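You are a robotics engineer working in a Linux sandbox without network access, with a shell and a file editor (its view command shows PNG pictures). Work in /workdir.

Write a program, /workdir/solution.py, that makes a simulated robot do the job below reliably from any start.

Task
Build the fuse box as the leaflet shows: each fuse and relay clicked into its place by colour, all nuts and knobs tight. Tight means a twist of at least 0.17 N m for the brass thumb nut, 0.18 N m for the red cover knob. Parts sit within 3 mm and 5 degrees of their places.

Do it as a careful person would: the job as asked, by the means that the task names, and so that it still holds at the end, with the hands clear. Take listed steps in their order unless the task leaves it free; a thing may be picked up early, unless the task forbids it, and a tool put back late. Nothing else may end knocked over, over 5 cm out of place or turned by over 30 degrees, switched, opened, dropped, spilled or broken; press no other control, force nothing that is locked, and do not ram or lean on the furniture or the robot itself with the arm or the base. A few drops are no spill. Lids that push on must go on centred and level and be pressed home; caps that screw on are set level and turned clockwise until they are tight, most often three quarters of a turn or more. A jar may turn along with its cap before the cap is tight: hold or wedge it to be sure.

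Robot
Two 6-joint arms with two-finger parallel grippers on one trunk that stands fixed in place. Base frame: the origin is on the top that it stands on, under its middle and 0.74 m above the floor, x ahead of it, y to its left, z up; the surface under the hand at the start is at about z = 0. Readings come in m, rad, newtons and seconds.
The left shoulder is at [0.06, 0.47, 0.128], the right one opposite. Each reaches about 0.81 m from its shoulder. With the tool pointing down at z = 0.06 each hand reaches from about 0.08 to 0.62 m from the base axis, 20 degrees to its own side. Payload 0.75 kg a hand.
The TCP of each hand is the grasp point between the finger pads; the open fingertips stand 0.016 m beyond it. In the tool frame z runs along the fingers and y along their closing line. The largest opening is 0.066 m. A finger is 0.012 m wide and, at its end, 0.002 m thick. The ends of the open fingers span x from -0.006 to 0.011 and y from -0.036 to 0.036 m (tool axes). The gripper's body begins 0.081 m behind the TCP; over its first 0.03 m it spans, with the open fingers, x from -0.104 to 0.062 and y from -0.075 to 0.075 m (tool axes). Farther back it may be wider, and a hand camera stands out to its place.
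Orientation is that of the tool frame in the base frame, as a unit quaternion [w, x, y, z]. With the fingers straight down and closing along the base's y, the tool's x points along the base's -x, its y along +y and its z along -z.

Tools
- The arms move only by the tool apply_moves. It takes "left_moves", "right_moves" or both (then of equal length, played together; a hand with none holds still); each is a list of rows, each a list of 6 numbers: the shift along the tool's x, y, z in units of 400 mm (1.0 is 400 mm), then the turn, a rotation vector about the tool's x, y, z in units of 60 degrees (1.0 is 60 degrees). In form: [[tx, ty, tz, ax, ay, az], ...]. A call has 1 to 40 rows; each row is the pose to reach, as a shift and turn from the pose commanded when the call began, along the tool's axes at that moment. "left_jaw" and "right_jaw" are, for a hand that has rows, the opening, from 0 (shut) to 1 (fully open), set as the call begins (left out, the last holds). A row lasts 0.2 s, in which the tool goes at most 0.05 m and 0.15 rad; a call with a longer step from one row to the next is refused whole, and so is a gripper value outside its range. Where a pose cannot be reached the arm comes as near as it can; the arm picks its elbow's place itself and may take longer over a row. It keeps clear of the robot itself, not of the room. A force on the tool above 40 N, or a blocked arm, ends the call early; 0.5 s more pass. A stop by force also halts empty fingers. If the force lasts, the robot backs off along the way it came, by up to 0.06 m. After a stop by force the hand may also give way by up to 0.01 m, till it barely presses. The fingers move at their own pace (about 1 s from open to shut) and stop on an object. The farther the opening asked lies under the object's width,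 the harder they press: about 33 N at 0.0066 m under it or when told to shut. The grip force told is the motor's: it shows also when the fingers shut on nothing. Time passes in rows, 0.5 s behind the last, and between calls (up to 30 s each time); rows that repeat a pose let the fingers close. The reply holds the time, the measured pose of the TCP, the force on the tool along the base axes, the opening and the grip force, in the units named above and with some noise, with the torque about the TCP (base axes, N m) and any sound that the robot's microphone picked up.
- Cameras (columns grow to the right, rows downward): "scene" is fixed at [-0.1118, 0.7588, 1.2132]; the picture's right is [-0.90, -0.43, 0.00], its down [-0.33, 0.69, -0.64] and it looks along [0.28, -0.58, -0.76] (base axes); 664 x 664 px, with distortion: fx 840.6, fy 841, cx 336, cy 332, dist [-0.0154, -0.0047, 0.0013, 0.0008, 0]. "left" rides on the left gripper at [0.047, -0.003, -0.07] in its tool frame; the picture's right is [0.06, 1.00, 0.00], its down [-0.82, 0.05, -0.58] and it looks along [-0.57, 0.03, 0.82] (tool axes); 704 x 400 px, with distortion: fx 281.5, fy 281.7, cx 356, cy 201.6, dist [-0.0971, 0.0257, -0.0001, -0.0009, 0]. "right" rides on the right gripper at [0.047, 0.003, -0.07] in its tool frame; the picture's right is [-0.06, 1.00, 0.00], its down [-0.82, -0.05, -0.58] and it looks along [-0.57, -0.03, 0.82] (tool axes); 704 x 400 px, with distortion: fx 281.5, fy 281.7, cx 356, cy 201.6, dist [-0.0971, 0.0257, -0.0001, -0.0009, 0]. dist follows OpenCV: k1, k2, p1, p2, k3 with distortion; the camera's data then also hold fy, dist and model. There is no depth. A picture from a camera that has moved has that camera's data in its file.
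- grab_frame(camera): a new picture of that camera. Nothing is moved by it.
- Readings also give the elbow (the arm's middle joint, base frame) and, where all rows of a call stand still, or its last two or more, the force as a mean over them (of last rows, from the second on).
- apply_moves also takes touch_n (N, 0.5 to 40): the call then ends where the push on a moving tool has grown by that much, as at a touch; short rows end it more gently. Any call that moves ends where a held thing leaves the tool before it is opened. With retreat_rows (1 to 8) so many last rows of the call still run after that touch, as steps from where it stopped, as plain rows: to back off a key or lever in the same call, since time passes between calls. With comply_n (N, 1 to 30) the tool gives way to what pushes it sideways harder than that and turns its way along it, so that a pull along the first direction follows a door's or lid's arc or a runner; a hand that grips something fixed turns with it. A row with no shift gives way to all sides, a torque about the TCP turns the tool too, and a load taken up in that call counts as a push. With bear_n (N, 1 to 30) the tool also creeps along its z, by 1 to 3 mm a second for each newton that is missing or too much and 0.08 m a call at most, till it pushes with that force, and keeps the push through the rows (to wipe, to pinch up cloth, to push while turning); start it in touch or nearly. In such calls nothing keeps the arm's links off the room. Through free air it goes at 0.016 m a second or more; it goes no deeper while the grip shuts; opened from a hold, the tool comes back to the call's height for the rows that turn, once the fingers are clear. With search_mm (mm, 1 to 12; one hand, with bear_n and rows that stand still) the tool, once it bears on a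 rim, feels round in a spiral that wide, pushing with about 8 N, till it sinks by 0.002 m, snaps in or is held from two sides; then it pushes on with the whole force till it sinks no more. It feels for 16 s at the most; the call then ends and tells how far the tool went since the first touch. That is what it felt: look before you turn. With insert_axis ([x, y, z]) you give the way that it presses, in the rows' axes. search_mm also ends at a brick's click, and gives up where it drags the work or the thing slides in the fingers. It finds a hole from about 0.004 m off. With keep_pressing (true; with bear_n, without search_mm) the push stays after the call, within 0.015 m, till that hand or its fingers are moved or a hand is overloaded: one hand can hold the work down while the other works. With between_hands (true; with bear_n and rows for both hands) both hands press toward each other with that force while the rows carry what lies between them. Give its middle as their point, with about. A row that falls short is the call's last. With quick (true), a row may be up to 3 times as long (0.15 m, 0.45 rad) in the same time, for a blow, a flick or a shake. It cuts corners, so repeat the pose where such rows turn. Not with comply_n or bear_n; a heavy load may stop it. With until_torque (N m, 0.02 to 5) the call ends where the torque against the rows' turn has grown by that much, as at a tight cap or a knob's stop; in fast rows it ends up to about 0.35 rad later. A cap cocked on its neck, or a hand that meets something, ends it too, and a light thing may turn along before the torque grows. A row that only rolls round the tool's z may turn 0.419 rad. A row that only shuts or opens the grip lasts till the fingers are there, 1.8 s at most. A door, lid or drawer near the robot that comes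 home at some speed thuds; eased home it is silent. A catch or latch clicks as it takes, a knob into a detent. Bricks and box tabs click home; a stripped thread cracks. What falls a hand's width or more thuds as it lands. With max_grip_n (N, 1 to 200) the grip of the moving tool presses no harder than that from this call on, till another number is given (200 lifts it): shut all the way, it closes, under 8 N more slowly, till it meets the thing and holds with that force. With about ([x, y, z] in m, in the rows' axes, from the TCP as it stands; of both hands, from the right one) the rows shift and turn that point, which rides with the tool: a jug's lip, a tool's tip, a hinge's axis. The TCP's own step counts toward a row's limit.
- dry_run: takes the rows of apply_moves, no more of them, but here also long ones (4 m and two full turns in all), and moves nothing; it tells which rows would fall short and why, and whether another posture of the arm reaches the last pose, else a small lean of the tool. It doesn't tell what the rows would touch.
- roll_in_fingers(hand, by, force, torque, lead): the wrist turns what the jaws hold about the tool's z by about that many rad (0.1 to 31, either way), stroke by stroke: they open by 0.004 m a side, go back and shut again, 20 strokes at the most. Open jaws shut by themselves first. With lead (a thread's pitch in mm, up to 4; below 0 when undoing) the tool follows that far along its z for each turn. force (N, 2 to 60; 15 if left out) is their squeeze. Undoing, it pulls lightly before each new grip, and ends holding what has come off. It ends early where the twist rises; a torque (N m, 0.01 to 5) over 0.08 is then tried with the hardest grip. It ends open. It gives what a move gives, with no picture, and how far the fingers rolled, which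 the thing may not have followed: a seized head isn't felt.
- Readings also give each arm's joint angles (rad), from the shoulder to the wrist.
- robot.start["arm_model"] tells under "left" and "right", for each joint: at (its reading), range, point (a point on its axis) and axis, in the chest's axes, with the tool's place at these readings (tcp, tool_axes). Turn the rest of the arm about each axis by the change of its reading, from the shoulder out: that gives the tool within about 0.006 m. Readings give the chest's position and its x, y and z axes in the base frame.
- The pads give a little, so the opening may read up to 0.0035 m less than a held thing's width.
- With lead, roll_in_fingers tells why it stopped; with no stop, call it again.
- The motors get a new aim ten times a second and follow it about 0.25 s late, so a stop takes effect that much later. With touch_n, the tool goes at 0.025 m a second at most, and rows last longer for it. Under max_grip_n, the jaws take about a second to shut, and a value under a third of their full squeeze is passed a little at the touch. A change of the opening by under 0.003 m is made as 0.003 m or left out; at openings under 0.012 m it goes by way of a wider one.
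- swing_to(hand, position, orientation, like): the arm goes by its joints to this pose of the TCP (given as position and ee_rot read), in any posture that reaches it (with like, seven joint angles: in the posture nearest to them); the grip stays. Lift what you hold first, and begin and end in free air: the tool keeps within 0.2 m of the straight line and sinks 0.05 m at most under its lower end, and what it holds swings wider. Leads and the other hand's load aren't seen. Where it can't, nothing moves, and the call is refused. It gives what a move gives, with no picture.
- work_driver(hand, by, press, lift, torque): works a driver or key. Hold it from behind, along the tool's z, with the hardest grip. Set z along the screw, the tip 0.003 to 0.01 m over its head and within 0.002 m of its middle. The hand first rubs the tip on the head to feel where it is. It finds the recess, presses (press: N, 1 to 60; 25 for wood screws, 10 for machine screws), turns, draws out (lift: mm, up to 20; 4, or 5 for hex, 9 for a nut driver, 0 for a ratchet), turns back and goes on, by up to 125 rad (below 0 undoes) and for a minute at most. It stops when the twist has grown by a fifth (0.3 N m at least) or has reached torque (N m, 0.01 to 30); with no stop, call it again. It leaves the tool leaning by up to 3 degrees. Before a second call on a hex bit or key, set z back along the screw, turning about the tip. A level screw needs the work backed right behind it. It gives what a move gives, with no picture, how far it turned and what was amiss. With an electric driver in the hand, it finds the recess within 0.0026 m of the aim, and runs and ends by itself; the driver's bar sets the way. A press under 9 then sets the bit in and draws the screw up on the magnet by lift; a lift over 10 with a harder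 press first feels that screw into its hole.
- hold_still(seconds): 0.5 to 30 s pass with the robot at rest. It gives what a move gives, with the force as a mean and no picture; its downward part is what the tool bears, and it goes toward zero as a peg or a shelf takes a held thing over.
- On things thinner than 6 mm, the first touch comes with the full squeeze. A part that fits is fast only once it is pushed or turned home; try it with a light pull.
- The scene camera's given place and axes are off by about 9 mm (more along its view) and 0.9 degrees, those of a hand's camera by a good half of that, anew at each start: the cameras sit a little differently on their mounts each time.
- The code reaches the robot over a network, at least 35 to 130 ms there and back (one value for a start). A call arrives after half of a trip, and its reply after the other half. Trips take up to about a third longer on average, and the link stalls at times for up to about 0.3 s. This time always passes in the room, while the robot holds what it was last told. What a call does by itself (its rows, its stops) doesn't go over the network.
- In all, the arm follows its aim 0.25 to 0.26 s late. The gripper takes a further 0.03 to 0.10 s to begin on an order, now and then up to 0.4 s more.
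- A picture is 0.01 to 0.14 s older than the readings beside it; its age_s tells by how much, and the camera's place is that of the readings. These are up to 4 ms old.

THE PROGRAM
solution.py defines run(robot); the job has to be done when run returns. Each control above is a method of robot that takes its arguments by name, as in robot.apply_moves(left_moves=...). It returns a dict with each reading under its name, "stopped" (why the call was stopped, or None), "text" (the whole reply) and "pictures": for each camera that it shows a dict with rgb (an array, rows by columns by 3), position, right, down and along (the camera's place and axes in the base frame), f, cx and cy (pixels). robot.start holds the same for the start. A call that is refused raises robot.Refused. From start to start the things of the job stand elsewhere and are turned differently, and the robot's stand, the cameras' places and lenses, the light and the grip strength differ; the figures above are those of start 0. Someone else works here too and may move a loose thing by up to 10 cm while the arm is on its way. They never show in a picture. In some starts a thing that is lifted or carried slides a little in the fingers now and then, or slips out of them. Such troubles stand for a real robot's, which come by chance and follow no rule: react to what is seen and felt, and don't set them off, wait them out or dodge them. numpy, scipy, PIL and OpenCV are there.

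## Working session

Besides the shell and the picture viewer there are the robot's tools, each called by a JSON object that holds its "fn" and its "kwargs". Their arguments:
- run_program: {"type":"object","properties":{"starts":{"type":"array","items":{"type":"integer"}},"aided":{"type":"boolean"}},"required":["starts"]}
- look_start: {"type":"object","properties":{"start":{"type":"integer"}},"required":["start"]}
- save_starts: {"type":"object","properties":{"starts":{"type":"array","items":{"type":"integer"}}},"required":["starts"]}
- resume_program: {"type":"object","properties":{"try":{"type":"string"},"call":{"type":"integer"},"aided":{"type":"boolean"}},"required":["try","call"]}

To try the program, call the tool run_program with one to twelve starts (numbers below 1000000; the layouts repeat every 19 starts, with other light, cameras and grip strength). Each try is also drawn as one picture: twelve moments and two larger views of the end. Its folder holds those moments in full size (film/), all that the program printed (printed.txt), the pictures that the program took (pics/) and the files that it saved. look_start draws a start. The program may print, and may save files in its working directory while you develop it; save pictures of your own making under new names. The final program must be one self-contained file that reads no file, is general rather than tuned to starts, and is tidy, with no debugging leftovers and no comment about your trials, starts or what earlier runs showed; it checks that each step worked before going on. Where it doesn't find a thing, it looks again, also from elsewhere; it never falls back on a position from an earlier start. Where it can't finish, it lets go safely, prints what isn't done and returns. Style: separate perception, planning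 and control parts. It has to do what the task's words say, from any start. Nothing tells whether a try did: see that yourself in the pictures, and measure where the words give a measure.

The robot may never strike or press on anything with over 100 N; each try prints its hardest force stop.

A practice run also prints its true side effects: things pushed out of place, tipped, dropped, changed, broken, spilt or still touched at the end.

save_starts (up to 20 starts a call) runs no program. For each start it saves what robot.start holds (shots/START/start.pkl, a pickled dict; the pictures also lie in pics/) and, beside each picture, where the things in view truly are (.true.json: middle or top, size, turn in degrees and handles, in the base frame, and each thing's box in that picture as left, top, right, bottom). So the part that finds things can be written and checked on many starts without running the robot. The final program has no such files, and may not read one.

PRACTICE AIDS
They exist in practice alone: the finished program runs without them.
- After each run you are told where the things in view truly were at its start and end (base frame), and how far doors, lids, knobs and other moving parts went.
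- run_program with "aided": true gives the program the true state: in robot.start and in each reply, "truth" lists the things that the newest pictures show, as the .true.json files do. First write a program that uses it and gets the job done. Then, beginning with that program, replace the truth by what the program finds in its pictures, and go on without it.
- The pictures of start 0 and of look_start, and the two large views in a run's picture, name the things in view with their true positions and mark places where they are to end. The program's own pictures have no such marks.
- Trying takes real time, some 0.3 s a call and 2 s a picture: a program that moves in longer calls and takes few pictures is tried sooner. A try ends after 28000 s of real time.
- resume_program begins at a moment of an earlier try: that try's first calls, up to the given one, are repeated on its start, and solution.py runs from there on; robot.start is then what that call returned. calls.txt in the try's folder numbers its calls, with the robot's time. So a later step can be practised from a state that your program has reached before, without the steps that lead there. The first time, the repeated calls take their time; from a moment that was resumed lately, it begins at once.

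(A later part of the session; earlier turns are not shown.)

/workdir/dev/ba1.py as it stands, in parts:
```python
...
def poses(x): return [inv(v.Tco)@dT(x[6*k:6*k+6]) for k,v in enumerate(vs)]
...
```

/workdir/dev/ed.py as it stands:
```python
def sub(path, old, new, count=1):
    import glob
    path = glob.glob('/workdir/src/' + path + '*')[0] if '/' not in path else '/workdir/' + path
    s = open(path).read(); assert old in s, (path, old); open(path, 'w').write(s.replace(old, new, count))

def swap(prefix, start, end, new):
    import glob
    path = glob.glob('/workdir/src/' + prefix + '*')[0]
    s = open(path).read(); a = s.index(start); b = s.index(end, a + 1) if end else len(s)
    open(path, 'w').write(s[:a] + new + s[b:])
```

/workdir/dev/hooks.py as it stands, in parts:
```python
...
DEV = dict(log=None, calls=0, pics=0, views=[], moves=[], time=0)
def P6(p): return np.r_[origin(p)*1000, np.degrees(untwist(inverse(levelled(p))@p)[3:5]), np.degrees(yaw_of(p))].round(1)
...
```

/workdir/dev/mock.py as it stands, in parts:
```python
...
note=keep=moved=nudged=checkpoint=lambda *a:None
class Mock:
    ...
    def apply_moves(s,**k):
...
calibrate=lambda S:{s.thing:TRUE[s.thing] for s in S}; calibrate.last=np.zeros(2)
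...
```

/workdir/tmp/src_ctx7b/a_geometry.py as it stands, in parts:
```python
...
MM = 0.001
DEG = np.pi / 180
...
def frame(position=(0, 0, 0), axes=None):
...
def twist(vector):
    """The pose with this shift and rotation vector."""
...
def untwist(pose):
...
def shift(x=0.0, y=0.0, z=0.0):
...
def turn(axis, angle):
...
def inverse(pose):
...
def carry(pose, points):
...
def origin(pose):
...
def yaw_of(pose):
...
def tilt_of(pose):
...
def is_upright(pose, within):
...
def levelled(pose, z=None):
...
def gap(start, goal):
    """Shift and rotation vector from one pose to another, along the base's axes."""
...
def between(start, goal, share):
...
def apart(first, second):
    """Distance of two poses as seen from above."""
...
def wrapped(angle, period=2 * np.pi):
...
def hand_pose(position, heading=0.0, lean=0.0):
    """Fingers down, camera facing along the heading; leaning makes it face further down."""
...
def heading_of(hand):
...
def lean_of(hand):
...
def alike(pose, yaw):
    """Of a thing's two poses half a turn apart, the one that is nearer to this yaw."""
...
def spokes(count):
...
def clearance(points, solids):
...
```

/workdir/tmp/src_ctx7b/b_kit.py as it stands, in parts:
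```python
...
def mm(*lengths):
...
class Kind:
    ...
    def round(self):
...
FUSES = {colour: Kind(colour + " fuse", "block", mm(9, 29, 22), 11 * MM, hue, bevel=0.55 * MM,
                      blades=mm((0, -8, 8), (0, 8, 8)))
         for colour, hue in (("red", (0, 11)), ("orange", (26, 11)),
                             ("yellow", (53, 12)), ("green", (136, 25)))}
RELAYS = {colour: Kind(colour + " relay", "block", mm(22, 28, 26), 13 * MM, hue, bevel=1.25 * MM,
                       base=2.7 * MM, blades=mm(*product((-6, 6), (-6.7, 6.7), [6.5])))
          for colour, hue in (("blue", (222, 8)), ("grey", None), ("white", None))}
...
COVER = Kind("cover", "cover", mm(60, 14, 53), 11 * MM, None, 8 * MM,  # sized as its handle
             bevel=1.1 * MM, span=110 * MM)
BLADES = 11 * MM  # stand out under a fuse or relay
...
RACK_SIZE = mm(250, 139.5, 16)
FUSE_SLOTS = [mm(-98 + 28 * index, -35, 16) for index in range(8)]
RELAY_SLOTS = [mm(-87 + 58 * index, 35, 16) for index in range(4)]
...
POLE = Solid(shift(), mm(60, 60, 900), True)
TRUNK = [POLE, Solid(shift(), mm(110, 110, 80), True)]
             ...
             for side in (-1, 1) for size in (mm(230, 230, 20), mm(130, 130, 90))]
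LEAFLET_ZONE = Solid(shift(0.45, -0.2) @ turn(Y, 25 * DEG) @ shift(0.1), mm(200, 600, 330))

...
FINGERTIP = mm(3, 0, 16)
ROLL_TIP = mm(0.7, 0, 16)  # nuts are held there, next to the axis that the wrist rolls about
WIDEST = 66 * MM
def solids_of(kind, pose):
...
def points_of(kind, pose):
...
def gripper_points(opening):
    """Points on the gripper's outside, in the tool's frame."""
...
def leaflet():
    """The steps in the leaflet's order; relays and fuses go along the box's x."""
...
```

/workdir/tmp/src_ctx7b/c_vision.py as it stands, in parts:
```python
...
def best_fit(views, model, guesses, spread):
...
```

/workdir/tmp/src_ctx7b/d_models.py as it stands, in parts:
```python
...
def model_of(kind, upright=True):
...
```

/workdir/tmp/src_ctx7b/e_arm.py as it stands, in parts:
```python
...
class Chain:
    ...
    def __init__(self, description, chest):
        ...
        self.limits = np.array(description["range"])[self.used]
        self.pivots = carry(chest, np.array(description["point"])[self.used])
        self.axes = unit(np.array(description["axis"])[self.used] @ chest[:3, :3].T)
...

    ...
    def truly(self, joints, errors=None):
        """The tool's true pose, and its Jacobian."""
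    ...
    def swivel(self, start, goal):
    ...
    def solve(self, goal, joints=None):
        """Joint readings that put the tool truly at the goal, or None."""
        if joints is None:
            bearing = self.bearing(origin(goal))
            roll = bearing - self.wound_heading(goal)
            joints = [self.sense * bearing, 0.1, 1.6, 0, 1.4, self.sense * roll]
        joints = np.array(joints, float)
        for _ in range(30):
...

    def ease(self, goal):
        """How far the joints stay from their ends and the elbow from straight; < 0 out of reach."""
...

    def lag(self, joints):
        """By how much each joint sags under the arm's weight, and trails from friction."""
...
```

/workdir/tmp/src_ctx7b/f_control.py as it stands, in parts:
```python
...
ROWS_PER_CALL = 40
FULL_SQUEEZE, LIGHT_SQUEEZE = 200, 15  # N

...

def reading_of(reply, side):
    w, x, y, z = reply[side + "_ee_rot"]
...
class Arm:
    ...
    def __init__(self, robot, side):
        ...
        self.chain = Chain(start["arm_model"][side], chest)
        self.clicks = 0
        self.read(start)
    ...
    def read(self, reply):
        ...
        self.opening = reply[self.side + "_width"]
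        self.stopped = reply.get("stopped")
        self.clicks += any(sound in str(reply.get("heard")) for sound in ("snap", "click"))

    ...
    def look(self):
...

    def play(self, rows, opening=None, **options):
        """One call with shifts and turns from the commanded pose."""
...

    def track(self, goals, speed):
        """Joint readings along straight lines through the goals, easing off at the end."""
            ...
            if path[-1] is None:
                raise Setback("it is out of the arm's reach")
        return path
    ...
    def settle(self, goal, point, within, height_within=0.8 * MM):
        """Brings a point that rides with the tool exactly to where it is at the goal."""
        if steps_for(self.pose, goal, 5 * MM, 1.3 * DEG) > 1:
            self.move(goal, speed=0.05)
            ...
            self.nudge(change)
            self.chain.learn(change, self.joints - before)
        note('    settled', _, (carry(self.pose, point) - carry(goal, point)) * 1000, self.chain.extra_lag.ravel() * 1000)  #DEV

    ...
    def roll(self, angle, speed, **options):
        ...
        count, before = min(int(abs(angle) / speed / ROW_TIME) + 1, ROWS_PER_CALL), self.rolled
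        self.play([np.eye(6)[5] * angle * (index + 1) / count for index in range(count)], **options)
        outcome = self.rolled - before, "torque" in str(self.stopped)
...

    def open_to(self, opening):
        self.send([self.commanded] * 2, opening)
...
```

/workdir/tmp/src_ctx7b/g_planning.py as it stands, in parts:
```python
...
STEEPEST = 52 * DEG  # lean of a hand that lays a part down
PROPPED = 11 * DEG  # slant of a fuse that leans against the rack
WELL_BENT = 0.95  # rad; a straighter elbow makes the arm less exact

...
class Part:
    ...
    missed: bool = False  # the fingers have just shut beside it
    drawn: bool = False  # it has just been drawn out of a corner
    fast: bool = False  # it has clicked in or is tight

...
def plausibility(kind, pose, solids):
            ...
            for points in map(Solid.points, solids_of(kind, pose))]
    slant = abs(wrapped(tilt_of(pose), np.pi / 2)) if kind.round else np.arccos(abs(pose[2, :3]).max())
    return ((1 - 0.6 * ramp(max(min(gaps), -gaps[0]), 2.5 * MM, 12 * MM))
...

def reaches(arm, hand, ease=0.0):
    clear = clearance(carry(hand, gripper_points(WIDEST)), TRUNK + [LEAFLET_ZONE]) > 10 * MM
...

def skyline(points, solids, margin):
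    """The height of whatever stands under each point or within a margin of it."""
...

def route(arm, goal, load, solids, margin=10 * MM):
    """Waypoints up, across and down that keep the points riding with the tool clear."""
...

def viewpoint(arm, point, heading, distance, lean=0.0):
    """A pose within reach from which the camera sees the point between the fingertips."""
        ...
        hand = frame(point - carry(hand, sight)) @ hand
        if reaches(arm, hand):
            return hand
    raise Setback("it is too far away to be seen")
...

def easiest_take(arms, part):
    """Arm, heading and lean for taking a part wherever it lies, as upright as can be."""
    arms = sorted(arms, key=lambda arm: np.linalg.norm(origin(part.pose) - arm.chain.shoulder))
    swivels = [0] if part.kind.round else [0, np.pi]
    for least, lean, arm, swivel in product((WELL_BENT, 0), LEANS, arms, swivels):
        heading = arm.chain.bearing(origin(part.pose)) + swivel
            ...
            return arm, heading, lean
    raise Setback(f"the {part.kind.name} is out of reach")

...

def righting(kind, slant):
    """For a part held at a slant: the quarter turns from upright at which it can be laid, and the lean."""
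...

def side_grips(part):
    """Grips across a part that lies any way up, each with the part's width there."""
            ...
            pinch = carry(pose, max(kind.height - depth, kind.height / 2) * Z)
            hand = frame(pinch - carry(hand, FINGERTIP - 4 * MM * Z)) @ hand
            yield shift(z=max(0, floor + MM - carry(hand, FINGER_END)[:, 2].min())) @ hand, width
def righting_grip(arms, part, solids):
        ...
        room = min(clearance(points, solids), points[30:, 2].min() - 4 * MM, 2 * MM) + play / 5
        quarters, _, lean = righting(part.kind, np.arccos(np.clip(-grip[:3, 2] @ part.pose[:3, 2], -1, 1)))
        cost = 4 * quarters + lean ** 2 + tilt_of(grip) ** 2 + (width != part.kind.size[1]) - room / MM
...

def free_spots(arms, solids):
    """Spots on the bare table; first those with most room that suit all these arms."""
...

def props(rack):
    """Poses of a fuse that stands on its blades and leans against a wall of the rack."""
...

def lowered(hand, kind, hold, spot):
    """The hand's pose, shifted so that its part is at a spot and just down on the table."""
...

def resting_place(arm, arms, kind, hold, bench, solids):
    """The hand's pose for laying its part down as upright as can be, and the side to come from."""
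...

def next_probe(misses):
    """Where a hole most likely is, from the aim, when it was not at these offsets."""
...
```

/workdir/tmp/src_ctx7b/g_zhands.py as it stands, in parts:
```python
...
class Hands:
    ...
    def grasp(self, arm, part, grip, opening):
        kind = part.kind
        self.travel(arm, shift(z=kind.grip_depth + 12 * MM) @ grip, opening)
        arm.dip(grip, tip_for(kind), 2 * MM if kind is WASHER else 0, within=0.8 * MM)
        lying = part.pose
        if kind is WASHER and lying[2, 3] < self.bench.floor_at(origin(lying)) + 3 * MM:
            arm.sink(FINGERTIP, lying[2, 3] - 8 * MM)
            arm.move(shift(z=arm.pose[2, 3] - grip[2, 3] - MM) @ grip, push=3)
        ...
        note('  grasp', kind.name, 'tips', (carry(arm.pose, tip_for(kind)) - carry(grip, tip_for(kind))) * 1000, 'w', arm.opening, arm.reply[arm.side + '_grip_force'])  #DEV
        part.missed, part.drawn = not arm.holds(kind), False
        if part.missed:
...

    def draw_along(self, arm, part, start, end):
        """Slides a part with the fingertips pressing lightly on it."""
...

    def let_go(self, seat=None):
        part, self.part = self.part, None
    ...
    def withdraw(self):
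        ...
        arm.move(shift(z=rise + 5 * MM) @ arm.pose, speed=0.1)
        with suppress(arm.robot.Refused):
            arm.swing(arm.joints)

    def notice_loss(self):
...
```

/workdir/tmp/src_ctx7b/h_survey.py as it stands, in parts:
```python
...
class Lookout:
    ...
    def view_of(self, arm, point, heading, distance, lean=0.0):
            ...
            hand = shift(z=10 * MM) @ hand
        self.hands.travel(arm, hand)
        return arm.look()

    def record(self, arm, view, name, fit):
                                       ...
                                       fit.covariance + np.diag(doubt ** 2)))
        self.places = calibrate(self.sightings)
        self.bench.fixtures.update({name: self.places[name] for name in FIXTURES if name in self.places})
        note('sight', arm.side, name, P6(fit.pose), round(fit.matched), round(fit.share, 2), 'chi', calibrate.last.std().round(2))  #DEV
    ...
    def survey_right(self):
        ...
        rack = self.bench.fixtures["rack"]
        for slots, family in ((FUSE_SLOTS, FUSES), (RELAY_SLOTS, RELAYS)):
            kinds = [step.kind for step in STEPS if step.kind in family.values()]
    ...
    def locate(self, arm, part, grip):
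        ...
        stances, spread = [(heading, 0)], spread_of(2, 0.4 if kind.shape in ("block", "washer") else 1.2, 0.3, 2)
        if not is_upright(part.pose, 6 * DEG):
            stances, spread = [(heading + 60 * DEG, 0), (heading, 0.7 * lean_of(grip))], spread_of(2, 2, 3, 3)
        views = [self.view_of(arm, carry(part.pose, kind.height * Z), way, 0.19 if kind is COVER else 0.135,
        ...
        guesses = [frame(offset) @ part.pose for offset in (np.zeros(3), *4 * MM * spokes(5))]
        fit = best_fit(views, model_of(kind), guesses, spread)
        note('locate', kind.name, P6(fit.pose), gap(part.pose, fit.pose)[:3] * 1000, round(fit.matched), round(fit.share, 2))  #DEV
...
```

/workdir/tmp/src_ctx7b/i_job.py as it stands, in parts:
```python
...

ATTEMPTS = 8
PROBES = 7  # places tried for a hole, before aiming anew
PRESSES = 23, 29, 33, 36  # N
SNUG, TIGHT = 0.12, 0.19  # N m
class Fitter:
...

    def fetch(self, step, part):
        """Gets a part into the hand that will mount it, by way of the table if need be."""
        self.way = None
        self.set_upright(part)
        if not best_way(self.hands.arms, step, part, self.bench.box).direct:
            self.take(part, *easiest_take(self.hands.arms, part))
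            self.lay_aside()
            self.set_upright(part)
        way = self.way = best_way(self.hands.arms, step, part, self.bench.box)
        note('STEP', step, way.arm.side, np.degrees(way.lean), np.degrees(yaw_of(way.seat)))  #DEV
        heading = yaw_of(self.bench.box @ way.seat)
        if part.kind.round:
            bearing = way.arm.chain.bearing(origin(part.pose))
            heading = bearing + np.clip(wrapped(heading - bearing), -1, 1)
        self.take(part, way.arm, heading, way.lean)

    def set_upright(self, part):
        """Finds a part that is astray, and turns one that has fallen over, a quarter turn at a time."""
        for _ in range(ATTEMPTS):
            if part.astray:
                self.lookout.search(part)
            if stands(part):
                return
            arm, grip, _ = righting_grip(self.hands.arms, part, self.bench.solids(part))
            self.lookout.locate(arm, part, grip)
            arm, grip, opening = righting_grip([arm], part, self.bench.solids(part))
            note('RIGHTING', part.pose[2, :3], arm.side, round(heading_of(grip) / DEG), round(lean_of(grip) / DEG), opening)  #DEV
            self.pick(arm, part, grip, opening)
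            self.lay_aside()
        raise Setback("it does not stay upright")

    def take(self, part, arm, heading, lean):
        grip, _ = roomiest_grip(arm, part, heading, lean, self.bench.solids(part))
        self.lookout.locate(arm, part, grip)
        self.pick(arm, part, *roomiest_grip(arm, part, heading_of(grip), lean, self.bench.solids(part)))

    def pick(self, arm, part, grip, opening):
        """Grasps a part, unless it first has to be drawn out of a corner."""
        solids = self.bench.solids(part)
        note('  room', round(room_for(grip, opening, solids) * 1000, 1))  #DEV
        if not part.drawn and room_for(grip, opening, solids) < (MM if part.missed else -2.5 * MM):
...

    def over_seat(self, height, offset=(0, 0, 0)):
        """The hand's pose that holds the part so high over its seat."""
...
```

```bash
cd /workdir/dev; cat > p9.py <<'E'
from ed import *
# --- arm model
sub('e_', '''        self.pivots = carry(''', '''        self.usable = self.limits + np.outer([0.1, 0.1, 0.35, 1.7, 0.05, 0.1], [1, -1])
        self.usable[4, 0] = 0.3  # the wrist must not pass through straight
        self.pivots = carry(''')
swap('e_', '''        if joints is None:
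            return -1.0''', '''    def lag(''', '''        if joints is None:
            return -1.0
        return float(np.minimum(joints - self.usable[:, 0], self.usable[:, 1] - joints).min())

''')
# --- control
sub('f_', '''def reading_of(''', '''class OutOfReach(Setback):
    """The hand cannot get to where it is needed."""


def reading_of(''')
sub('f_', '''        self.stopped = reply.get("stopped")
''', '''        self.clicks''' .replace('        self.clicks',''))
swap('f_', '''    def play(self''', '''    def track(''', '''    def steady(self):
        """Commands the pose where the arm rests; stops and long series of calls blur it."""
        with suppress(self.robot.Refused):
            self.swing(self.joints)

    def play(self, rows, opening=None, **options):
        """One call with shifts and turns from the commanded pose; gives why it stopped, if it did."""
        options[self.side + "_moves"] = (np.array(rows) / ROW_UNITS).tolist()
        if opening is not None:
            options[self.side + "_jaw"] = float(np.clip(opening / WIDEST, 0, 1))
        reply = self.robot.apply_moves(**options)
        self.read(reply)
        self.commanded = self.commanded @ twist(rows[-1])
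        fell_short = "out of reach" in reply["text"]
        if reply["stopped"] or fell_short:
            self.commanded = self.reading
            self.steady()
        if fell_short:
            note('   SHORT', reply['text'].split('arm can:')[1][:110].split('\\n')[0], self.joints)  #DEV
            raise OutOfReach("the arm fell short")
        return reply["stopped"]

    def send(self, aims, opening=None):
        rows = [self.commanded]
        for aim in aims:
            start, count = rows[-1], int(steps_for(rows[-1], aim, *ROW_LIMITS)) + 1
            rows += [between(start, aim, (index + 1) / count) for index in range(count)]
        for first in range(1, len(rows), ROWS_PER_CALL):
            stop = self.play([untwist(inverse(self.commanded) @ row)
                              for row in rows[first:first + ROWS_PER_CALL]], opening)
            if stop:
                raise Setback(stop)

''')
sub('f_', '''raise Setback("it is out of the arm's reach")''', '''raise OutOfReach("it is out of the arm's reach")''')
sub('f_', '''        if steps_for(self.pose, goal, 5 * MM, 1.3 * DEG) > 1:''', '''        self.steady()
        if steps_for(self.pose, goal, 5 * MM, 1.3 * DEG) > 1:''')
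sub('f_', '''            self.chain.learn(change, self.joints - before)
''', '''            if abs(self.joints - before)[2] > 0.006:  # the elbow was to stay
                note('    runaway', (self.joints - before) * 1000)  #DEV
                self.steady()
            else:
                self.chain.learn(change, self.joints - before)
''')
swap('f_', '''        self.play([np.eye(6)[5]''', '''    def open_to''', '''        stop = self.play([np.eye(6)[5] * angle * (index + 1) / count for index in range(count)], **options)
        return self.rolled - before, "torque" in str(stop)

''')
sub('f_', 'FULL_SQUEEZE, LIGHT_SQUEEZE = 200, 15  # N', 'FULL_SQUEEZE, LIGHT_SQUEEZE, SLACK_SQUEEZE = 200, 15, 9  # N')
# --- kit
sub('b_', '''LEAFLET_ZONE =''', '''FOOT_ZONE = 133 * MM  # the robot keeps each hand so far from the middle of its pedestal
LEAFLET_ZONE =''')
sub('b_', '''ROLL_TIP =''', '''PINCH = mm(3, 0, 12)  # about which a loosely held part turns
ROLL_TIP =''')
# --- planning
sub('g_p', '''PROPPED = 11 * DEG  # slant of a fuse that leans against the rack
''', '')
sub('g_p', 'np.arccos(abs(pose[2, :3]).max())', 'np.arccos(min(1, abs(pose[2, :3]).max()))')
swap('g_p', 'def reaches(', 'def skyline', '''def leeway(arm, points):
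    """How far points that ride with a hand stay from the robot itself and from the leaflet."""
    from_foot = np.linalg.norm(points - arm.chain.shoulder * [1, 1, 0], axis=1).min() - FOOT_ZONE
    return min(from_foot, clearance(points, TRUNK + [LEAFLET_ZONE]) - 10 * MM)


def reaches(arm, hand, ease=0.0, opening=WIDEST / 2, room=0.0):
    return leeway(arm, carry(hand, gripper_points(opening))) > room and arm.chain.ease(hand) > ease


''')
swap('g_p', 'def route(', 'def viewpoint', '''def raised(arm, poses, load, solids, margin=10 * MM):
    """Every other pose of a way, lifted so that the points riding with the tool pass over everything."""
    sweep = np.vstack([carry(pose, load) for pose in poses])
    tops = skyline(sweep, [solid for solid in solids if solid is not POLE], margin)
    if apart(poses[0], poses[-1]) > 0.08:
        tops = np.maximum(tops, COVER.height)
    rises = (tops + margin - sweep[:, 2]).reshape(len(poses), -1).max(1)
    lowest = np.array([pose[2, 3] for pose in poses])
    heights = np.maximum(lowest, maximum_filter1d(lowest + rises, 5))
    heights = np.minimum(np.maximum.accumulate(heights), np.maximum.accumulate(heights[::-1])[::-1])
    waypoints = []
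    for pose, rise in list(zip(poses, heights - lowest))[::2]:
        while rise > 0 and arm.chain.ease(shift(z=rise) @ pose) < -0.03:
            rise = max(0, rise - 5 * MM)
        waypoints.append(shift(z=rise) @ pose)
    return waypoints


def route(arm, goal, load, solids):
    """Waypoints up, across and down: straight if it can be, else arched round the robot."""
    chain, last = arm.chain, arm.chain.solve(goal)
    if last is None:
        raise OutOfReach("it is out of the arm's reach")
    shares = np.linspace(0, 1, 2 * int(max(steps_for(arm.pose, goal, 0.032, 0.12),
                                           abs(chain.swivel(arm.pose, goal)) / 0.2)) + 3)
    straight = [chain.between(arm.pose, goal, share) for share in shares]
    arched = [chain.truly(arm.joints + (last - arm.joints) * share)[0] for share in shares]
    choices = []
    for bulge, blend in product(np.arange(0, 0.11, 0.02), (0, 0.5, 1)):
        way = raised(arm, [shift(x=bulge * min(1, 4 * share, 4 - 4 * share)) @ between(first, second, blend)
                           for share, first, second in zip(shares, straight, arched)], load, solids)
        lack = -min((min(leeway(arm, carry(pose, load)), 0.1 * (chain.ease(pose) + 0.03))
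                     for pose in way[1:-1]), default=0)
        choices.append((max(lack, 0) + 0.1 * bulge + blend * MM, way + [goal]))
        if min(cost for cost, _ in choices) <= 0.1 * bulge + blend * MM:
            break
    return min(choices, key=lambda choice: choice[0])[1]


''')
sub('g_p', '''        if reaches(arm, hand):
            return hand''', '''        if reaches(arm, hand, opening=WIDEST):
            return hand''')
sub('g_p', '''raise Setback(f"the {part.kind.name} is out of reach")''', '''raise OutOfReach(f"the {part.kind.name} is out of reach")''', 3)
swap('g_p', 'def righting(kind', 'def side_grips', '''def slant_of(hold):
    """The hand's lean at which a held part is upright."""
    return wrapped(-np.pi - np.arctan2(hold[0, 2], hold[2, 2]))


def righting(kind, slant):
    """For a part held at a slant: the quarter turns from upright at which it can be laid down,
    the hand's lean that lays it flat, and a lesser one from which it still tips that way."""
    slacks = (25, 10, 25) if kind.shape == "nut" else (0, 25, 25) if kind.shape == "block" else (25, 25, 25)
    for quarters, slack in enumerate(np.array(slacks) * DEG):
        lean = slant - np.sign(slant) * quarters * np.pi / 2
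        if abs(lean) - slack < STEEPEST:
            return quarters, lean, np.sign(lean) * max(min(abs(lean), 15 * DEG), abs(lean) - slack)


''')
sub('g_p', 'carry(hand, FINGERTIP - 4 * MM * Z)) @ hand', 'carry(hand, PINCH)) @ hand')
swap('g_p', '''        quarters, _, lean = righting(part.kind, np.arccos''', 'def free_spots', '''        slant = np.arccos(np.clip(-grip[:3, 2] @ part.pose[:3, 2], -1, 1))
        quarters, _, lean = righting(part.kind, slant)
        effort = slant if turns_in_fingers(part.kind, slant, width) else 4 * quarters + lean ** 2
        choices.append((effort + tilt_of(grip) ** 2 + (width != part.kind.size[1]) - room / MM, grip, width + play))
    for _, grip, opening in sorted(choices, key=lambda choice: choice[0]):
        for arm in nearest_first(arms, part):
            if works_at(arm, grip, opening):
                return arm, grip, opening
    raise OutOfReach(f"the {part.kind.name} is out of reach")


def works_at(arm, hand, opening):
    return (reaches(arm, hand, 0.05, opening, 6 * MM) and reaches(arm, shift(z=0.09 - hand[2, 3]) @ hand)
            and arm.chain.solve(hand)[2] > 0.7 * WELL_BENT)


def has_room(arm, hand, opening, solids):
    body = gripper_points(opening)
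    points = carry(hand, body)
    return (clearance(points, solids) > MM and clearance(points[body[:, 2] < -0.02], solids) > 7 * MM
            and works_at(arm, hand, opening))


def way_out(arms, part, solids):
    """The arm, and its first and last pose, for drawing a part by its top to where it has more room."""
    body = solids_of(part.kind, part.pose)[0].points()
    top = np.r_[body.mean(0)[:2], body[:, 2].max()]
    points = points_of(part.kind, part.pose) * [1, 1, 0] + (body[:, 2].min() + 4 * MM) * Z
    walls = [solid for solid in solids if solid.points()[:, 2].max() > points[0, 2]]
    arm = nearest_first(arms, part)[0]

    def merit(way):
        rubbing = min(0, *(clearance(points + share * way, walls) for share in (0.15, 0.3, 0.5, 0.75, 1)))
        room = min(clearance(points + way, walls), leeway(arm, points + way) - 0.04, 0.02)
        stretch = abs(np.linalg.norm(top + way - arm.chain.shoulder) - 0.35)
        return 4 * rubbing + room - 0.1 * (np.linalg.norm(way) + stretch)

    way = frame(max(np.vstack([length * spokes(24) for length in (0.02, 0.04, 0.06)]), key=merit))
    hands = [hand_pose((0, 0, 0), heading * DEG, lean * DEG) for lean in (0, 25) for heading in range(0, 360, 30)]
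    hands = [frame(top - carry(hand, FINGERTIP)) @ hand for hand in hands]
    for hand in sorted(hands, key=lambda hand: -min(room_for(shift(z=5 * MM) @ hand, 8 * MM, solids), 8 * MM)):
        if reaches(arm, hand, opening=8 * MM) and reaches(arm, way @ hand, opening=8 * MM):
            return arm, hand, way @ hand
    raise Setback(f"the {part.kind.name} cannot be got at")


''')
swap('g_p', 'def props(', 'def lowered', '''def turns_in_fingers(kind, slant, width):
    """Whether a part held so can be turned upright without laying it down; a fuse would not stand."""
    return kind in FUSES.values() and abs(slant) < 105 * DEG and width > 2 * kind.size[0]


def straightening(arm, hold, rack, solids):
    """Hand poses that turn a fuse upright in the fingers by pushing its blades against a wall
    of the rack, and the fuse's pose at the end."""
    slant, pinch, choices = slant_of(hold), carry(inverse(hold), PINCH), []
    tip = np.clip(slant, -55 * DEG, 55 * DEG)
    for quarter in range(4):
        depth, length = np.roll(RACK_SIZE[:2], quarter) / 2
        for along in np.arange(-length + 0.02, length - 0.015, 0.025):
            wall = rack @ turn(Z, quarter * np.pi / 2) @ shift(-depth, along, RACK_SIZE[2] / 2)
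            hands = []
            for share, push in zip((1, 1, 0.75, 0.5, 0.25, 0), mm(-6, 0, 1, 1.5, 1.5, 1.5)):
                fuse = wall @ shift(push) @ turn(Z, np.pi * (slant < 0)) @ turn(Y, -tip * share) @ shift(z=BLADES)
                hand = hand_pose((0, 0, 0), heading_of(fuse), (slant - tip) * share)
                hands.append(frame(carry(fuse, pinch) - carry(hand, PINCH)) @ hand)
            room = clearance([carry(wall, -0.04 * X)], solids)
            choices.append((arm.chain.ease(hands[0]) + 50 * room, hands, fuse))
    for _, hands, fuse in sorted(choices, key=lambda choice: -choice[0]):
        if all(has_room(arm, hand, arm.opening, solids) for hand in hands):
            return hands, fuse
    raise Setback("there is no room to turn it upright")


''')
swap('g_p', 'def resting_place(', 'def next_probe', '''def resting_place(arm, arms, kind, hold, solids):
    """The hand's pose for laying its part down as upright as can be."""
    quarters, exact, lean = righting(kind, slant_of(hold))
    passed_on = arm is arms[0] if kind.shape == "block" else not quarters and abs(lean) < 25 * DEG
    takers = arms if passed_on else [arm]

    def leads_on(laid, heading):
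        if not quarters:
            return all(bend_to_take(taker, laid, heading) for taker in takers)
        with suppress(OutOfReach):
            return -righting_grip(takers, laid, solids)[1][:3, 2] @ laid.pose[:3, 2] > 0.45 - (quarters - 1) * 1.4
        return False

    for spot in free_spots(takers, solids):
        for heading in sorted(np.arange(-150, 181, 30) * DEG, key=abs):
            hand = lowered(hand_pose(spot, heading, lean), kind, hold, spot)
            laid = Part(kind, lowered(hand_pose(spot, heading, exact), kind, hold, spot) @ hold)
            if has_room(arm, hand, arm.opening + 9 * MM, solids) and (kind in FUSES.values() or leads_on(laid, heading)):
                return hand
    raise Setback("there is no room to lay it down")


''')
sub('g_p', '''def easiest_take(arms, part):''', '''def nearest_first(arms, part):
    """The arms by their distance from a part; fuses and relays are rather the right arm's."""
    point = origin(part.pose) - 0.08 * Y * (part.kind.shape == "block")
    return sorted(arms, key=lambda arm: np.linalg.norm(point - arm.chain.shoulder))


def easiest_take(arms, part):''')
sub('g_p', '''    arms = sorted(arms, key=lambda arm: np.linalg.norm(origin(part.pose) - arm.chain.shoulder))
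''', '')
sub('g_p', 'LEANS, arms, swivels):', 'LEANS, nearest_first(arms, part), swivels):')
# --- hands
swap('g_z', '    def draw_along(', '    def let_go', '''    def draw_out(self, part):
        """Slides a part out of a corner with the fingertips pressing lightly on it."""
        part.astray = True
        arm, start, end = way_out(self.arms, part, self.bench.solids(part))
        note('  DRAW', arm.side, (origin(end) - origin(start)) * 1000, round(heading_of(start) / DEG), round(lean_of(start) / DEG))  #DEV
        self.travel(arm, shift(z=15 * MM) @ start, 12 * MM if part.kind.round else 5 * MM)
        arm.dip(start, FINGERTIP, 2 * MM, within=MM)
        arm.move(shift(z=arm.pose[2, 3] - end[2, 3] - 2.5 * MM) @ end, speed=0.02)
        part.missed = False

    def straighten(self):
        """Turns the held fuse upright between the fingers."""
        arm, part = self.working, self.part
        hands, upright = straightening(arm, self.hold, self.bench.fixtures["rack"], self.bench.solids(part))
        self.travel(arm, shift(z=10 * MM) @ hands[0])
        part.pose = self.held_pose
        arm.dip(hands[0], PINCH, 0, within=MM)
        arm.shut(SLACK_SQUEEZE)
        arm.look()  #DEV
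        arm.move(*hands[1:], speed=0.015)
        note('  straightened', P6(upright), round(slant_of(self.hold) / DEG), gap(hands[-1], arm.pose)[:3] * 1000, arm.reply[arm.side + '_contact_force'], arm.reply[arm.side + '_grip_force']); arm.look()  #DEV
        arm.shut()
        self.hold = inverse(hands[-1]) @ upright
        arm.move(frame((origin(hands[0]) - origin(hands[1])) + 15 * MM * Z) @ hands[-1], speed=0.04)

    def set_down(self, hand):
        """Lays the held part on the table."""
        arm, part = self.working, self.part
        self.travel(arm, shift(z=15 * MM) @ hand)
        arm.move(hand, speed=0.04)
        note('  laid', part.kind.name, P6(self.held_pose), 'lean', round(lean_of(hand) / DEG), arm.reply[arm.side + '_contact_force'])  #DEV
        self.let_go()
        part.pose = levelled(part.pose, 0)
        self.withdraw()

''')
sub('g_z', 'part.missed, part.drawn = not arm.holds(kind), False', 'part.missed = not arm.holds(kind)')
sub('g_z', '''        with suppress(arm.robot.Refused):
            arm.swing(arm.joints)
''', '''        arm.steady()
''')
sub('g_p', '''    drawn: bool = False  # it has just been drawn out of a corner
''', '')
# --- survey
sub('h_', '''        for slots, family in ((FUSE_SLOTS, FUSES), (RELAY_SLOTS, RELAYS)):''', '''        for slots, family in ((FUSE_SLOTS, FUSES), (RELAY_SLOTS, RELAYS)):''')
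sub('h_', '''        self.places = calibrate(self.sightings)
''', '''        before, self.places = self.places, calibrate(self.sightings)
        for part in self.bench.parts:
            under = "cover" if part.kind is COVER else "rack"
            part.pose = self.places[under] @ inverse(before[under]) @ part.pose
''')
sub('h_', '''        self.hands.travel(arm, hand)
        return arm.look()''', '''        with suppress(OutOfReach):
            self.hands.travel(arm, hand)
        return arm.look()''')
sub('h_', '''        if not is_upright(part.pose, 6 * DEG):
            stances''', '''        upright = is_upright(part.pose, 6 * DEG)
        if not upright:
            stances''')
sub('h_', 'fit = best_fit(views, model_of(kind), guesses, spread)', 'fit = best_fit(views, model_of(kind, upright), guesses, spread)')
# --- job
swap('i_', '    def fetch(', '    def over_seat', '''    def fetch(self, step, part):
        """Gets a part into the hand that will mount it, by way of the table if need be."""
        self.way = None
        for _ in range(HANDLINGS):
            if part.astray:
                self.lookout.search(part)
            try:
                self.advance(step, part)
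            except OutOfReach as trouble:
                note('CORNERED', trouble)  #DEV
                if self.hands.part:
                    raise
                self.hands.draw_out(part)
                self.hands.withdraw()
            if self.hands.part:
                return
        raise Setback("it does not come to lie well")

    def advance(self, step, part):
        """Handles a loose part once: to right it, to pass it to the other arm, or to mount it."""
        hands = self.hands
        if not stands(part):
            self.take_fallen(part)
            arm = hands.working
            if arm is not hands.right or not turns_in_fingers(part.kind, slant_of(hands.hold), arm.opening):
                return self.lay_aside()
            hands.straighten()
            way = best_way([arm], step, Part(part.kind, hands.held_pose), self.bench.box)
        else:
            way = best_way(hands.arms, step, part, self.bench.box)
            if not way.direct:
                self.take(part, *easiest_take(hands.arms, part))
                return self.lay_aside()
            note('STEP', step, way.arm.side, np.degrees(way.lean), np.degrees(yaw_of(way.seat)))  #DEV
            heading = yaw_of(self.bench.box @ way.seat)
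            if part.kind.round:
                bearing = way.arm.chain.bearing(origin(part.pose))
                heading = bearing + np.clip(wrapped(heading - bearing), -1, 1)
            self.take(part, way.arm, heading, way.lean)
        self.way = way

    def take(self, part, arm, heading, lean):
        grip, _ = roomiest_grip(arm, part, heading, lean, self.bench.solids(part))
        self.lookout.locate(arm, part, grip)
        self.hands.grasp(arm, part, *roomiest_grip(arm, part, heading_of(grip), lean, self.bench.solids(part)))

    def take_fallen(self, part):
        arm, grip, _ = righting_grip(self.hands.arms, part, self.bench.solids(part))
        self.lookout.locate(arm, part, grip)
        _, grip, opening = righting_grip([arm], part, self.bench.solids(part))
        note('RIGHTING', part.pose[2, :3], arm.side, round(heading_of(grip) / DEG), round(lean_of(grip) / DEG), opening)  #DEV
        self.hands.grasp(arm, part, grip, opening)

    def lay_aside(self):
        """Lays the cover back where it was found, and anything else on a free spot."""
        hands, part = self.hands, self.hands.part
        if part.kind is COVER:
            return hands.set_down(hands.hand_for(alike(self.lookout.places["cover"], yaw_of(hands.held_pose))))
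        place = partial(resting_place, hands.working, hands.arms, part.kind, hands.hold)
        self.lookout.look_over(hands.working, origin(place(self.bench.solids(part))))
        hands.set_down(place(self.bench.solids(part)))
        part.astray |= part.kind.shape == "block" or abs(slant_of(hands.hold)) > 40 * DEG

''')
sub('i_', 'ATTEMPTS = 8\n', 'ATTEMPTS = 8\nHANDLINGS = 6  # of a loose part in one attempt\n')
sub('g_z', '''        kind = part.kind
        self.travel(arm, shift(z=kind.grip_depth''', '''        kind = part.kind
        room = room_for(grip, opening, self.bench.solids(part))
        note('  room', round(room * 1000, 1))  #DEV
        if room < (MM if part.missed else -2.5 * MM):
            raise OutOfReach("the fingers have no room round it")
        self.travel(arm, shift(z=kind.grip_depth''')
E
python3 p9.py; grep -n "stopped\|partial" ../src/*.py mock.py mock2.py | cut -c1-170; cat mock.py | head -90; cat mock2.py; grep -ah "  room " ../runs/018*/log.txt | awk '$NF<1{print}' | tr '\n' ' '
```

```text
../src/a_geometry.py:9:from functools import partial
../src/d_models.py:154:    return partial({"block": block_edges if upright else fallen_block_edges, "strap": strap_edges,
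../src/f_control.py:88:        """One call with shifts and turns from the commanded pose; gives why it stopped, if it did."""
../src/f_control.py:96:        if reply["stopped"] or fell_short:
../src/f_control.py:102:        return reply["stopped"]
../src/f_control.py:206:        """Turns the wrist alone; gives how far it went and whether a twist stopped it."""
../src/i_job.py:126:        place = partial(resting_place, hands.working, hands.arms, part.kind, hands.hold)
mock.py:12:        return {h+'_position':origin(P),h+'_ee_rot':[w,x,y,z],h+'_joint angles':a,h+'_width':s.w[h],h+'_contact_force':0,h+'_moment':0,h+'_grip_force':0,'stopp
mock.py:32:            if s.turned>4: x['stopped']='torque'
# kinematic dry run of the job logic: perfect vision, no physics
exec(open('/workdir/dev/lib.py').read())
import traceback
note=keep=moved=nudged=checkpoint=lambda *a:None
class Mock:
    class Refused(Exception): pass
    def __init__(s,n):
        s.start=start_of(n); s.t=0; s.calls=0; s.pics=0; s.kind=None; s.turned=0; s.warn=set()
        s.a={h:Arm(s,h) for h in('left','right')}; s.cmd={h:a.reading for h,a in s.a.items()}; s.q={h:a.joints for h,a in s.a.items()}; s.w={h:.066 for h in s.a}
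    def reply(s,h,**k):
        c=s.a[h].chain; q=s.q[h]+c.lag(s.q[h])[0]; P=c.forward(q)[0]; x,y,z,w=Rotation.from_matrix(P[:3,:3]).as_quat(); a=np.zeros(7); a[c.used]=q; s.calls+=1
        return {h+'_position':origin(P),h+'_ee_rot':[w,x,y,z],h+'_joint angles':a,h+'_width':s.w[h],h+'_contact_force':0,h+'_moment':0,h+'_grip_force':0,'stopped':None,**k}
    def swing_to(s,hand,position,orientation,like):
        w,x,y,z=orientation; s.cmd[hand]=frame(position,Rotation.from_quat([x,y,z,w]).as_matrix()); c=s.a[hand].chain; s.q[hand]=c.solve(s.cmd[hand],np.array(like)[c.used]); s.t+=1; return s.reply(hand)
    def grab_frame(s,camera): s.pics+=1; return s.start
    def apply_moves(s,**k):
        h='left' if 'left_moves' in k else 'right'; c=s.a[h].chain; last=P0=s.cmd[h]; assert len(k[h+'_moves'])<=40
        F=s.F; w=s.w[h]
        if h+'_jaw' in k: s.w[h]=k[h+'_jaw']*.066 or s.kind.size[1]-.001
        for i,r in enumerate(k[h+'_moves']):
            P=P0@twist(np.array(r)*ROW_UNITS); assert steps_for(last,P,.05,.419 if not np.any(r[:5]) else .15)<=1; last=P; s.q[h]=c.solve(P,s.q[h])
            if (s.q[h]<c.limits[:,0]).any() or (s.q[h]>c.limits[:,1]).any(): s.warn.add(f'limit {h} {np.argmax((s.q[h]<c.limits[:,0])|(s.q[h]>c.limits[:,1]))+1} {s.step}')
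            if s.kind and i%2==0:
                o=w+np.clip(s.w[h]-w,-.013*i,.013*i); pts=gripper_points(o); pts=pts[pts[:,2]<.012]
                d=clearance(carry(c.forward(s.q[h]+c.lag(s.q[h])[0])[0],pts),F.bench.solids(s.part))
                if d<-.001 and not s.pushing:
                    W=carry(c.forward(s.q[h]+c.lag(s.q[h])[0])[0],pts); so=min(F.bench.solids(s.part),key=lambda o:o.distance(W).min()); j=so.distance(W).argmin()
                    s.warn.add(f'hit {h} {s.step} {[f.name for f in traceback.extract_stack()[3:-3]][-4:]} {(so.size*1000).round()} z{pts[j,2]*1000:.0f} {d*1000:.0f}')
        s.t+=.2*len(k[h+'_moves'])+.6; x={}; s.cmd[h]=last
        if 'until_torque' in k:
            s.turned+=r[5]*ROW_UNITS[5]
            if s.turned>4: x['stopped']='torque'
        r=s.reply(h,heard='snap' if s.pushing else None,**x)
        if x: s.cmd[h]=reading_of(r,h)
        return r
fit_model=lambda views,model,guess,spread:(model(np.array([.1,.1,.2])),Fit(guess,200,1.,np.eye(6)*1e-8))[1]
refine=lambda views,model,pose,guess,spread:Fit(guess,200,1.,np.eye(6)*1e-8)
find_mount=lambda views,told:told
calibrate=lambda S:{s.thing:TRUE[s.thing] for s in S}; calibrate.last=np.zeros(2)
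find_landmark=lambda view,name,scales=1:Fit(TRUE[name],200,1.,np.eye(6)*1e-8)
sort_by_colour=lambda v,p,k:list(k)
Lookout.discover=lambda s,views,kind,middle,astray=None:TRUE[kind]
_mv=Arm.move
def mv(s,*g,**k): s.robot.pushing=k.get('push',0)>10; _mv(s,*g,**k); s.robot.pushing=False if not k.get('push') else s.robot.pushing
Arm.move=mv
_tr=Arm.track
def tr(s,goals,speed):
    try: return _tr(s,goals,speed)
    except Setback:
        print([f.name for f in traceback.extract_stack()[1:]],s.side,s.joints,P6(s.pose),[(P6(g),round(s.chain.ease(g),2)) for g in goals]); raise
Arm.track=tr; ATTEMPTS=1
_sc=Fitter.screw
def sc(s,step,part): part.seat=s.way.seat@shift(z=.002); return _sc(s,step,part)
Fitter.screw=sc
for n in map(int,sys.argv[1:]):
    T={t['name']:t for t in truth(n)}; L=lambda t,z=0:level(*t['centre'][:2],z,np.radians(t['yaw']))
    off=round((np.mean([t['centre'][1] for t in truth(n) if 'blade' in t['name']])+.45)/.05)*.05; tray=level(.38,.16+off,0,-np.pi/2)
    TRUE={'box':L(T['fuse box body'])@shift(y=-.034),'cover':L(T['clear cover']),'rack':level(.26,-.45+off,0,-np.pi/2),'tray':tray,MAIN_FUSE:[L(T['main fuse'],.006)@turn(Z,np.pi/2)],
          WASHER:[tray@frame(p) for p in PEGS],NUT:[tray@shift(-.015,0,.006),tray@shift(-.065,.022,.006)],KNOB:[tray@shift(-.075,-.025,.006),tray@shift(-.107,.02,.006)]}
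    r=Mock(n); r.step='survey'; F=r.F=Fitter(r); t0=time.time(); ways=[]
    try:
        F.hands.begin(); F.lookout.survey_right(); F.lookout.survey_left(); ts=[round(r.t)]
        for st in STEPS:
            r.kind=st.kind; r.turned=0; r.step=str(st); r.part=F.bench.loose(st.kind)[0]; F.complete(st); ts.append(round(r.t)); ways.append(F.way.arm.side[0]+(str(round(-F.way.lean/DEG)) if F.way.lean else ''))
        F.leave()
    except Exception: traceback.print_exc()
    print(n,' '.join(ways),'t',ts[0],np.diff(ts)[[0,1,3,5,10,-3,-2,-1]] if len(ts)>20 else ts,round(r.t),'calls',r.calls,'pics',r.pics,'cpu',round(time.time()-t0),sorted(r.warn),flush=True)
# righting of really fallen poses, kinematics only
import sys
ARGS=sys.argv[1:]; sys.argv=sys.argv[:1]
exec(open('/workdir/dev/d3.py').read()); exec(open('/workdir/dev/mock.py').read().replace("exec(open('/workdir/dev/lib.py').read())",""))
ATTEMPTS=6; NOW={}
Lookout.discover=lambda s,views,kind,middle,astray=None,least=0:[NOW['pose']]
_lg=Hands.let_go
def lg(s,seat=None):
    P,kind=s.held_pose,s.part.kind; lean=round(lean_of(s.working.pose)/DEG)
    if kind.round: P=P@turn(Z,np.arctan2(P[2,1],P[2,0]))
    ax=abs(P[2,:3]).argmax()
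    if not(kind in FUSES.values() and P[2,2]>.9):
        R=Rotation.align_vectors([Z],[P[:3,ax]*np.sign(P[2,ax])])[0].as_matrix(); P=frame(carry(P,kind.middle),R@P[:3,:3])@frame(-kind.middle); P=shift(z=-points_of(kind,P)[:,2].min())@P
    NOW['pose']=P; NOW['log']+=f" lay{lean}@{P[0,3]*100:.0f},{P[1,3]*100:.0f}->{np.degrees(np.arccos(np.clip(P[2,2],-1,1))):.0f}{'xyz'[ax]}"; _lg(s,seat)
Hands.let_go=lg
_gr=Hands.grasp
def gr(s,arm,part,grip,opening):
    arm.robot.kind=replace(part.kind,size=part.kind.size[[1,0,2]]) if not part.kind.round and abs(grip[:3,1]@part.pose[:3,0])>.7 else part.kind
    room=clearance(carry(shift(z=MM)@grip,gripper_points(opening)),s.bench.solids(part))
    NOW['log']+=f" | {arm.side[0]}{round(lean_of(grip)/DEG)}"+(f"(room{room*1000:.0f})" if room<0 else ''); _gr(s,arm,part,grip,opening)
Hands.grasp=gr
def one(i):
    global TRUE
    try: pose=pickle.load(open(f'/workdir/tmp/pose_{i}.pkl','rb'))
    except FileNotFoundError: return ''
    d=D[i]; F0=cp(d['run'],cps(d['run'])[0][0]); r=Mock(int(d['run'].split('start')[1])%19); F=r.F=Fitter(r); r.step=''; t=time.time()
    F.bench.fixtures,F.bench.parts=F0.bench.fixtures,F0.bench.parts; TRUE=F.lookout.places=F0.lookout.places
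    part=r.part=F.bench.parts[d['part']]; NOW.update(pose=pose,log=''); part.pose=pose; part.astray=True; step=[s for s in STEPS if s.kind is part.kind][0]
    F.hands.begin(); r.kind=part.kind; r.pushing=False
    try: F.fetch(step,part)
    except Setback as e: NOW['log']+=' XX '+str(e)
    except Exception: NOW['log']+=traceback.format_exc()
    return f"{i} {part.kind.name} @{pose[0,3]*100:.0f},{pose[1,3]*100:.0f} {np.degrees(np.arccos(np.clip(pose[2,2],-1,1))):.0f}{NOW['log']} cpu{time.time()-t:.0f} {sorted(r.warn)[:2] or ''}"
print('\n'.join(pmap(one,chosen(ARGS))))
[89|p36|291s]   room -7.4 [116|p45|398s]   room -5.5 [128|p48|431s]   room -8.6 [139|p51|467s]   room -7.8 [454|p149|1109s]   room -6.4 [641|p213|1397s]   room -4.4 [451|p140|1270s]   room 0.5 [468|p143|1298s]   room 0.6 [89|p36|293s]   room -0.4 [201|p62|593s]   room -1.6 [246|p72|716s]   room 0.2 [138|p46|393s]   room 0.1 [271|p81|759s]   room -3.0 
```

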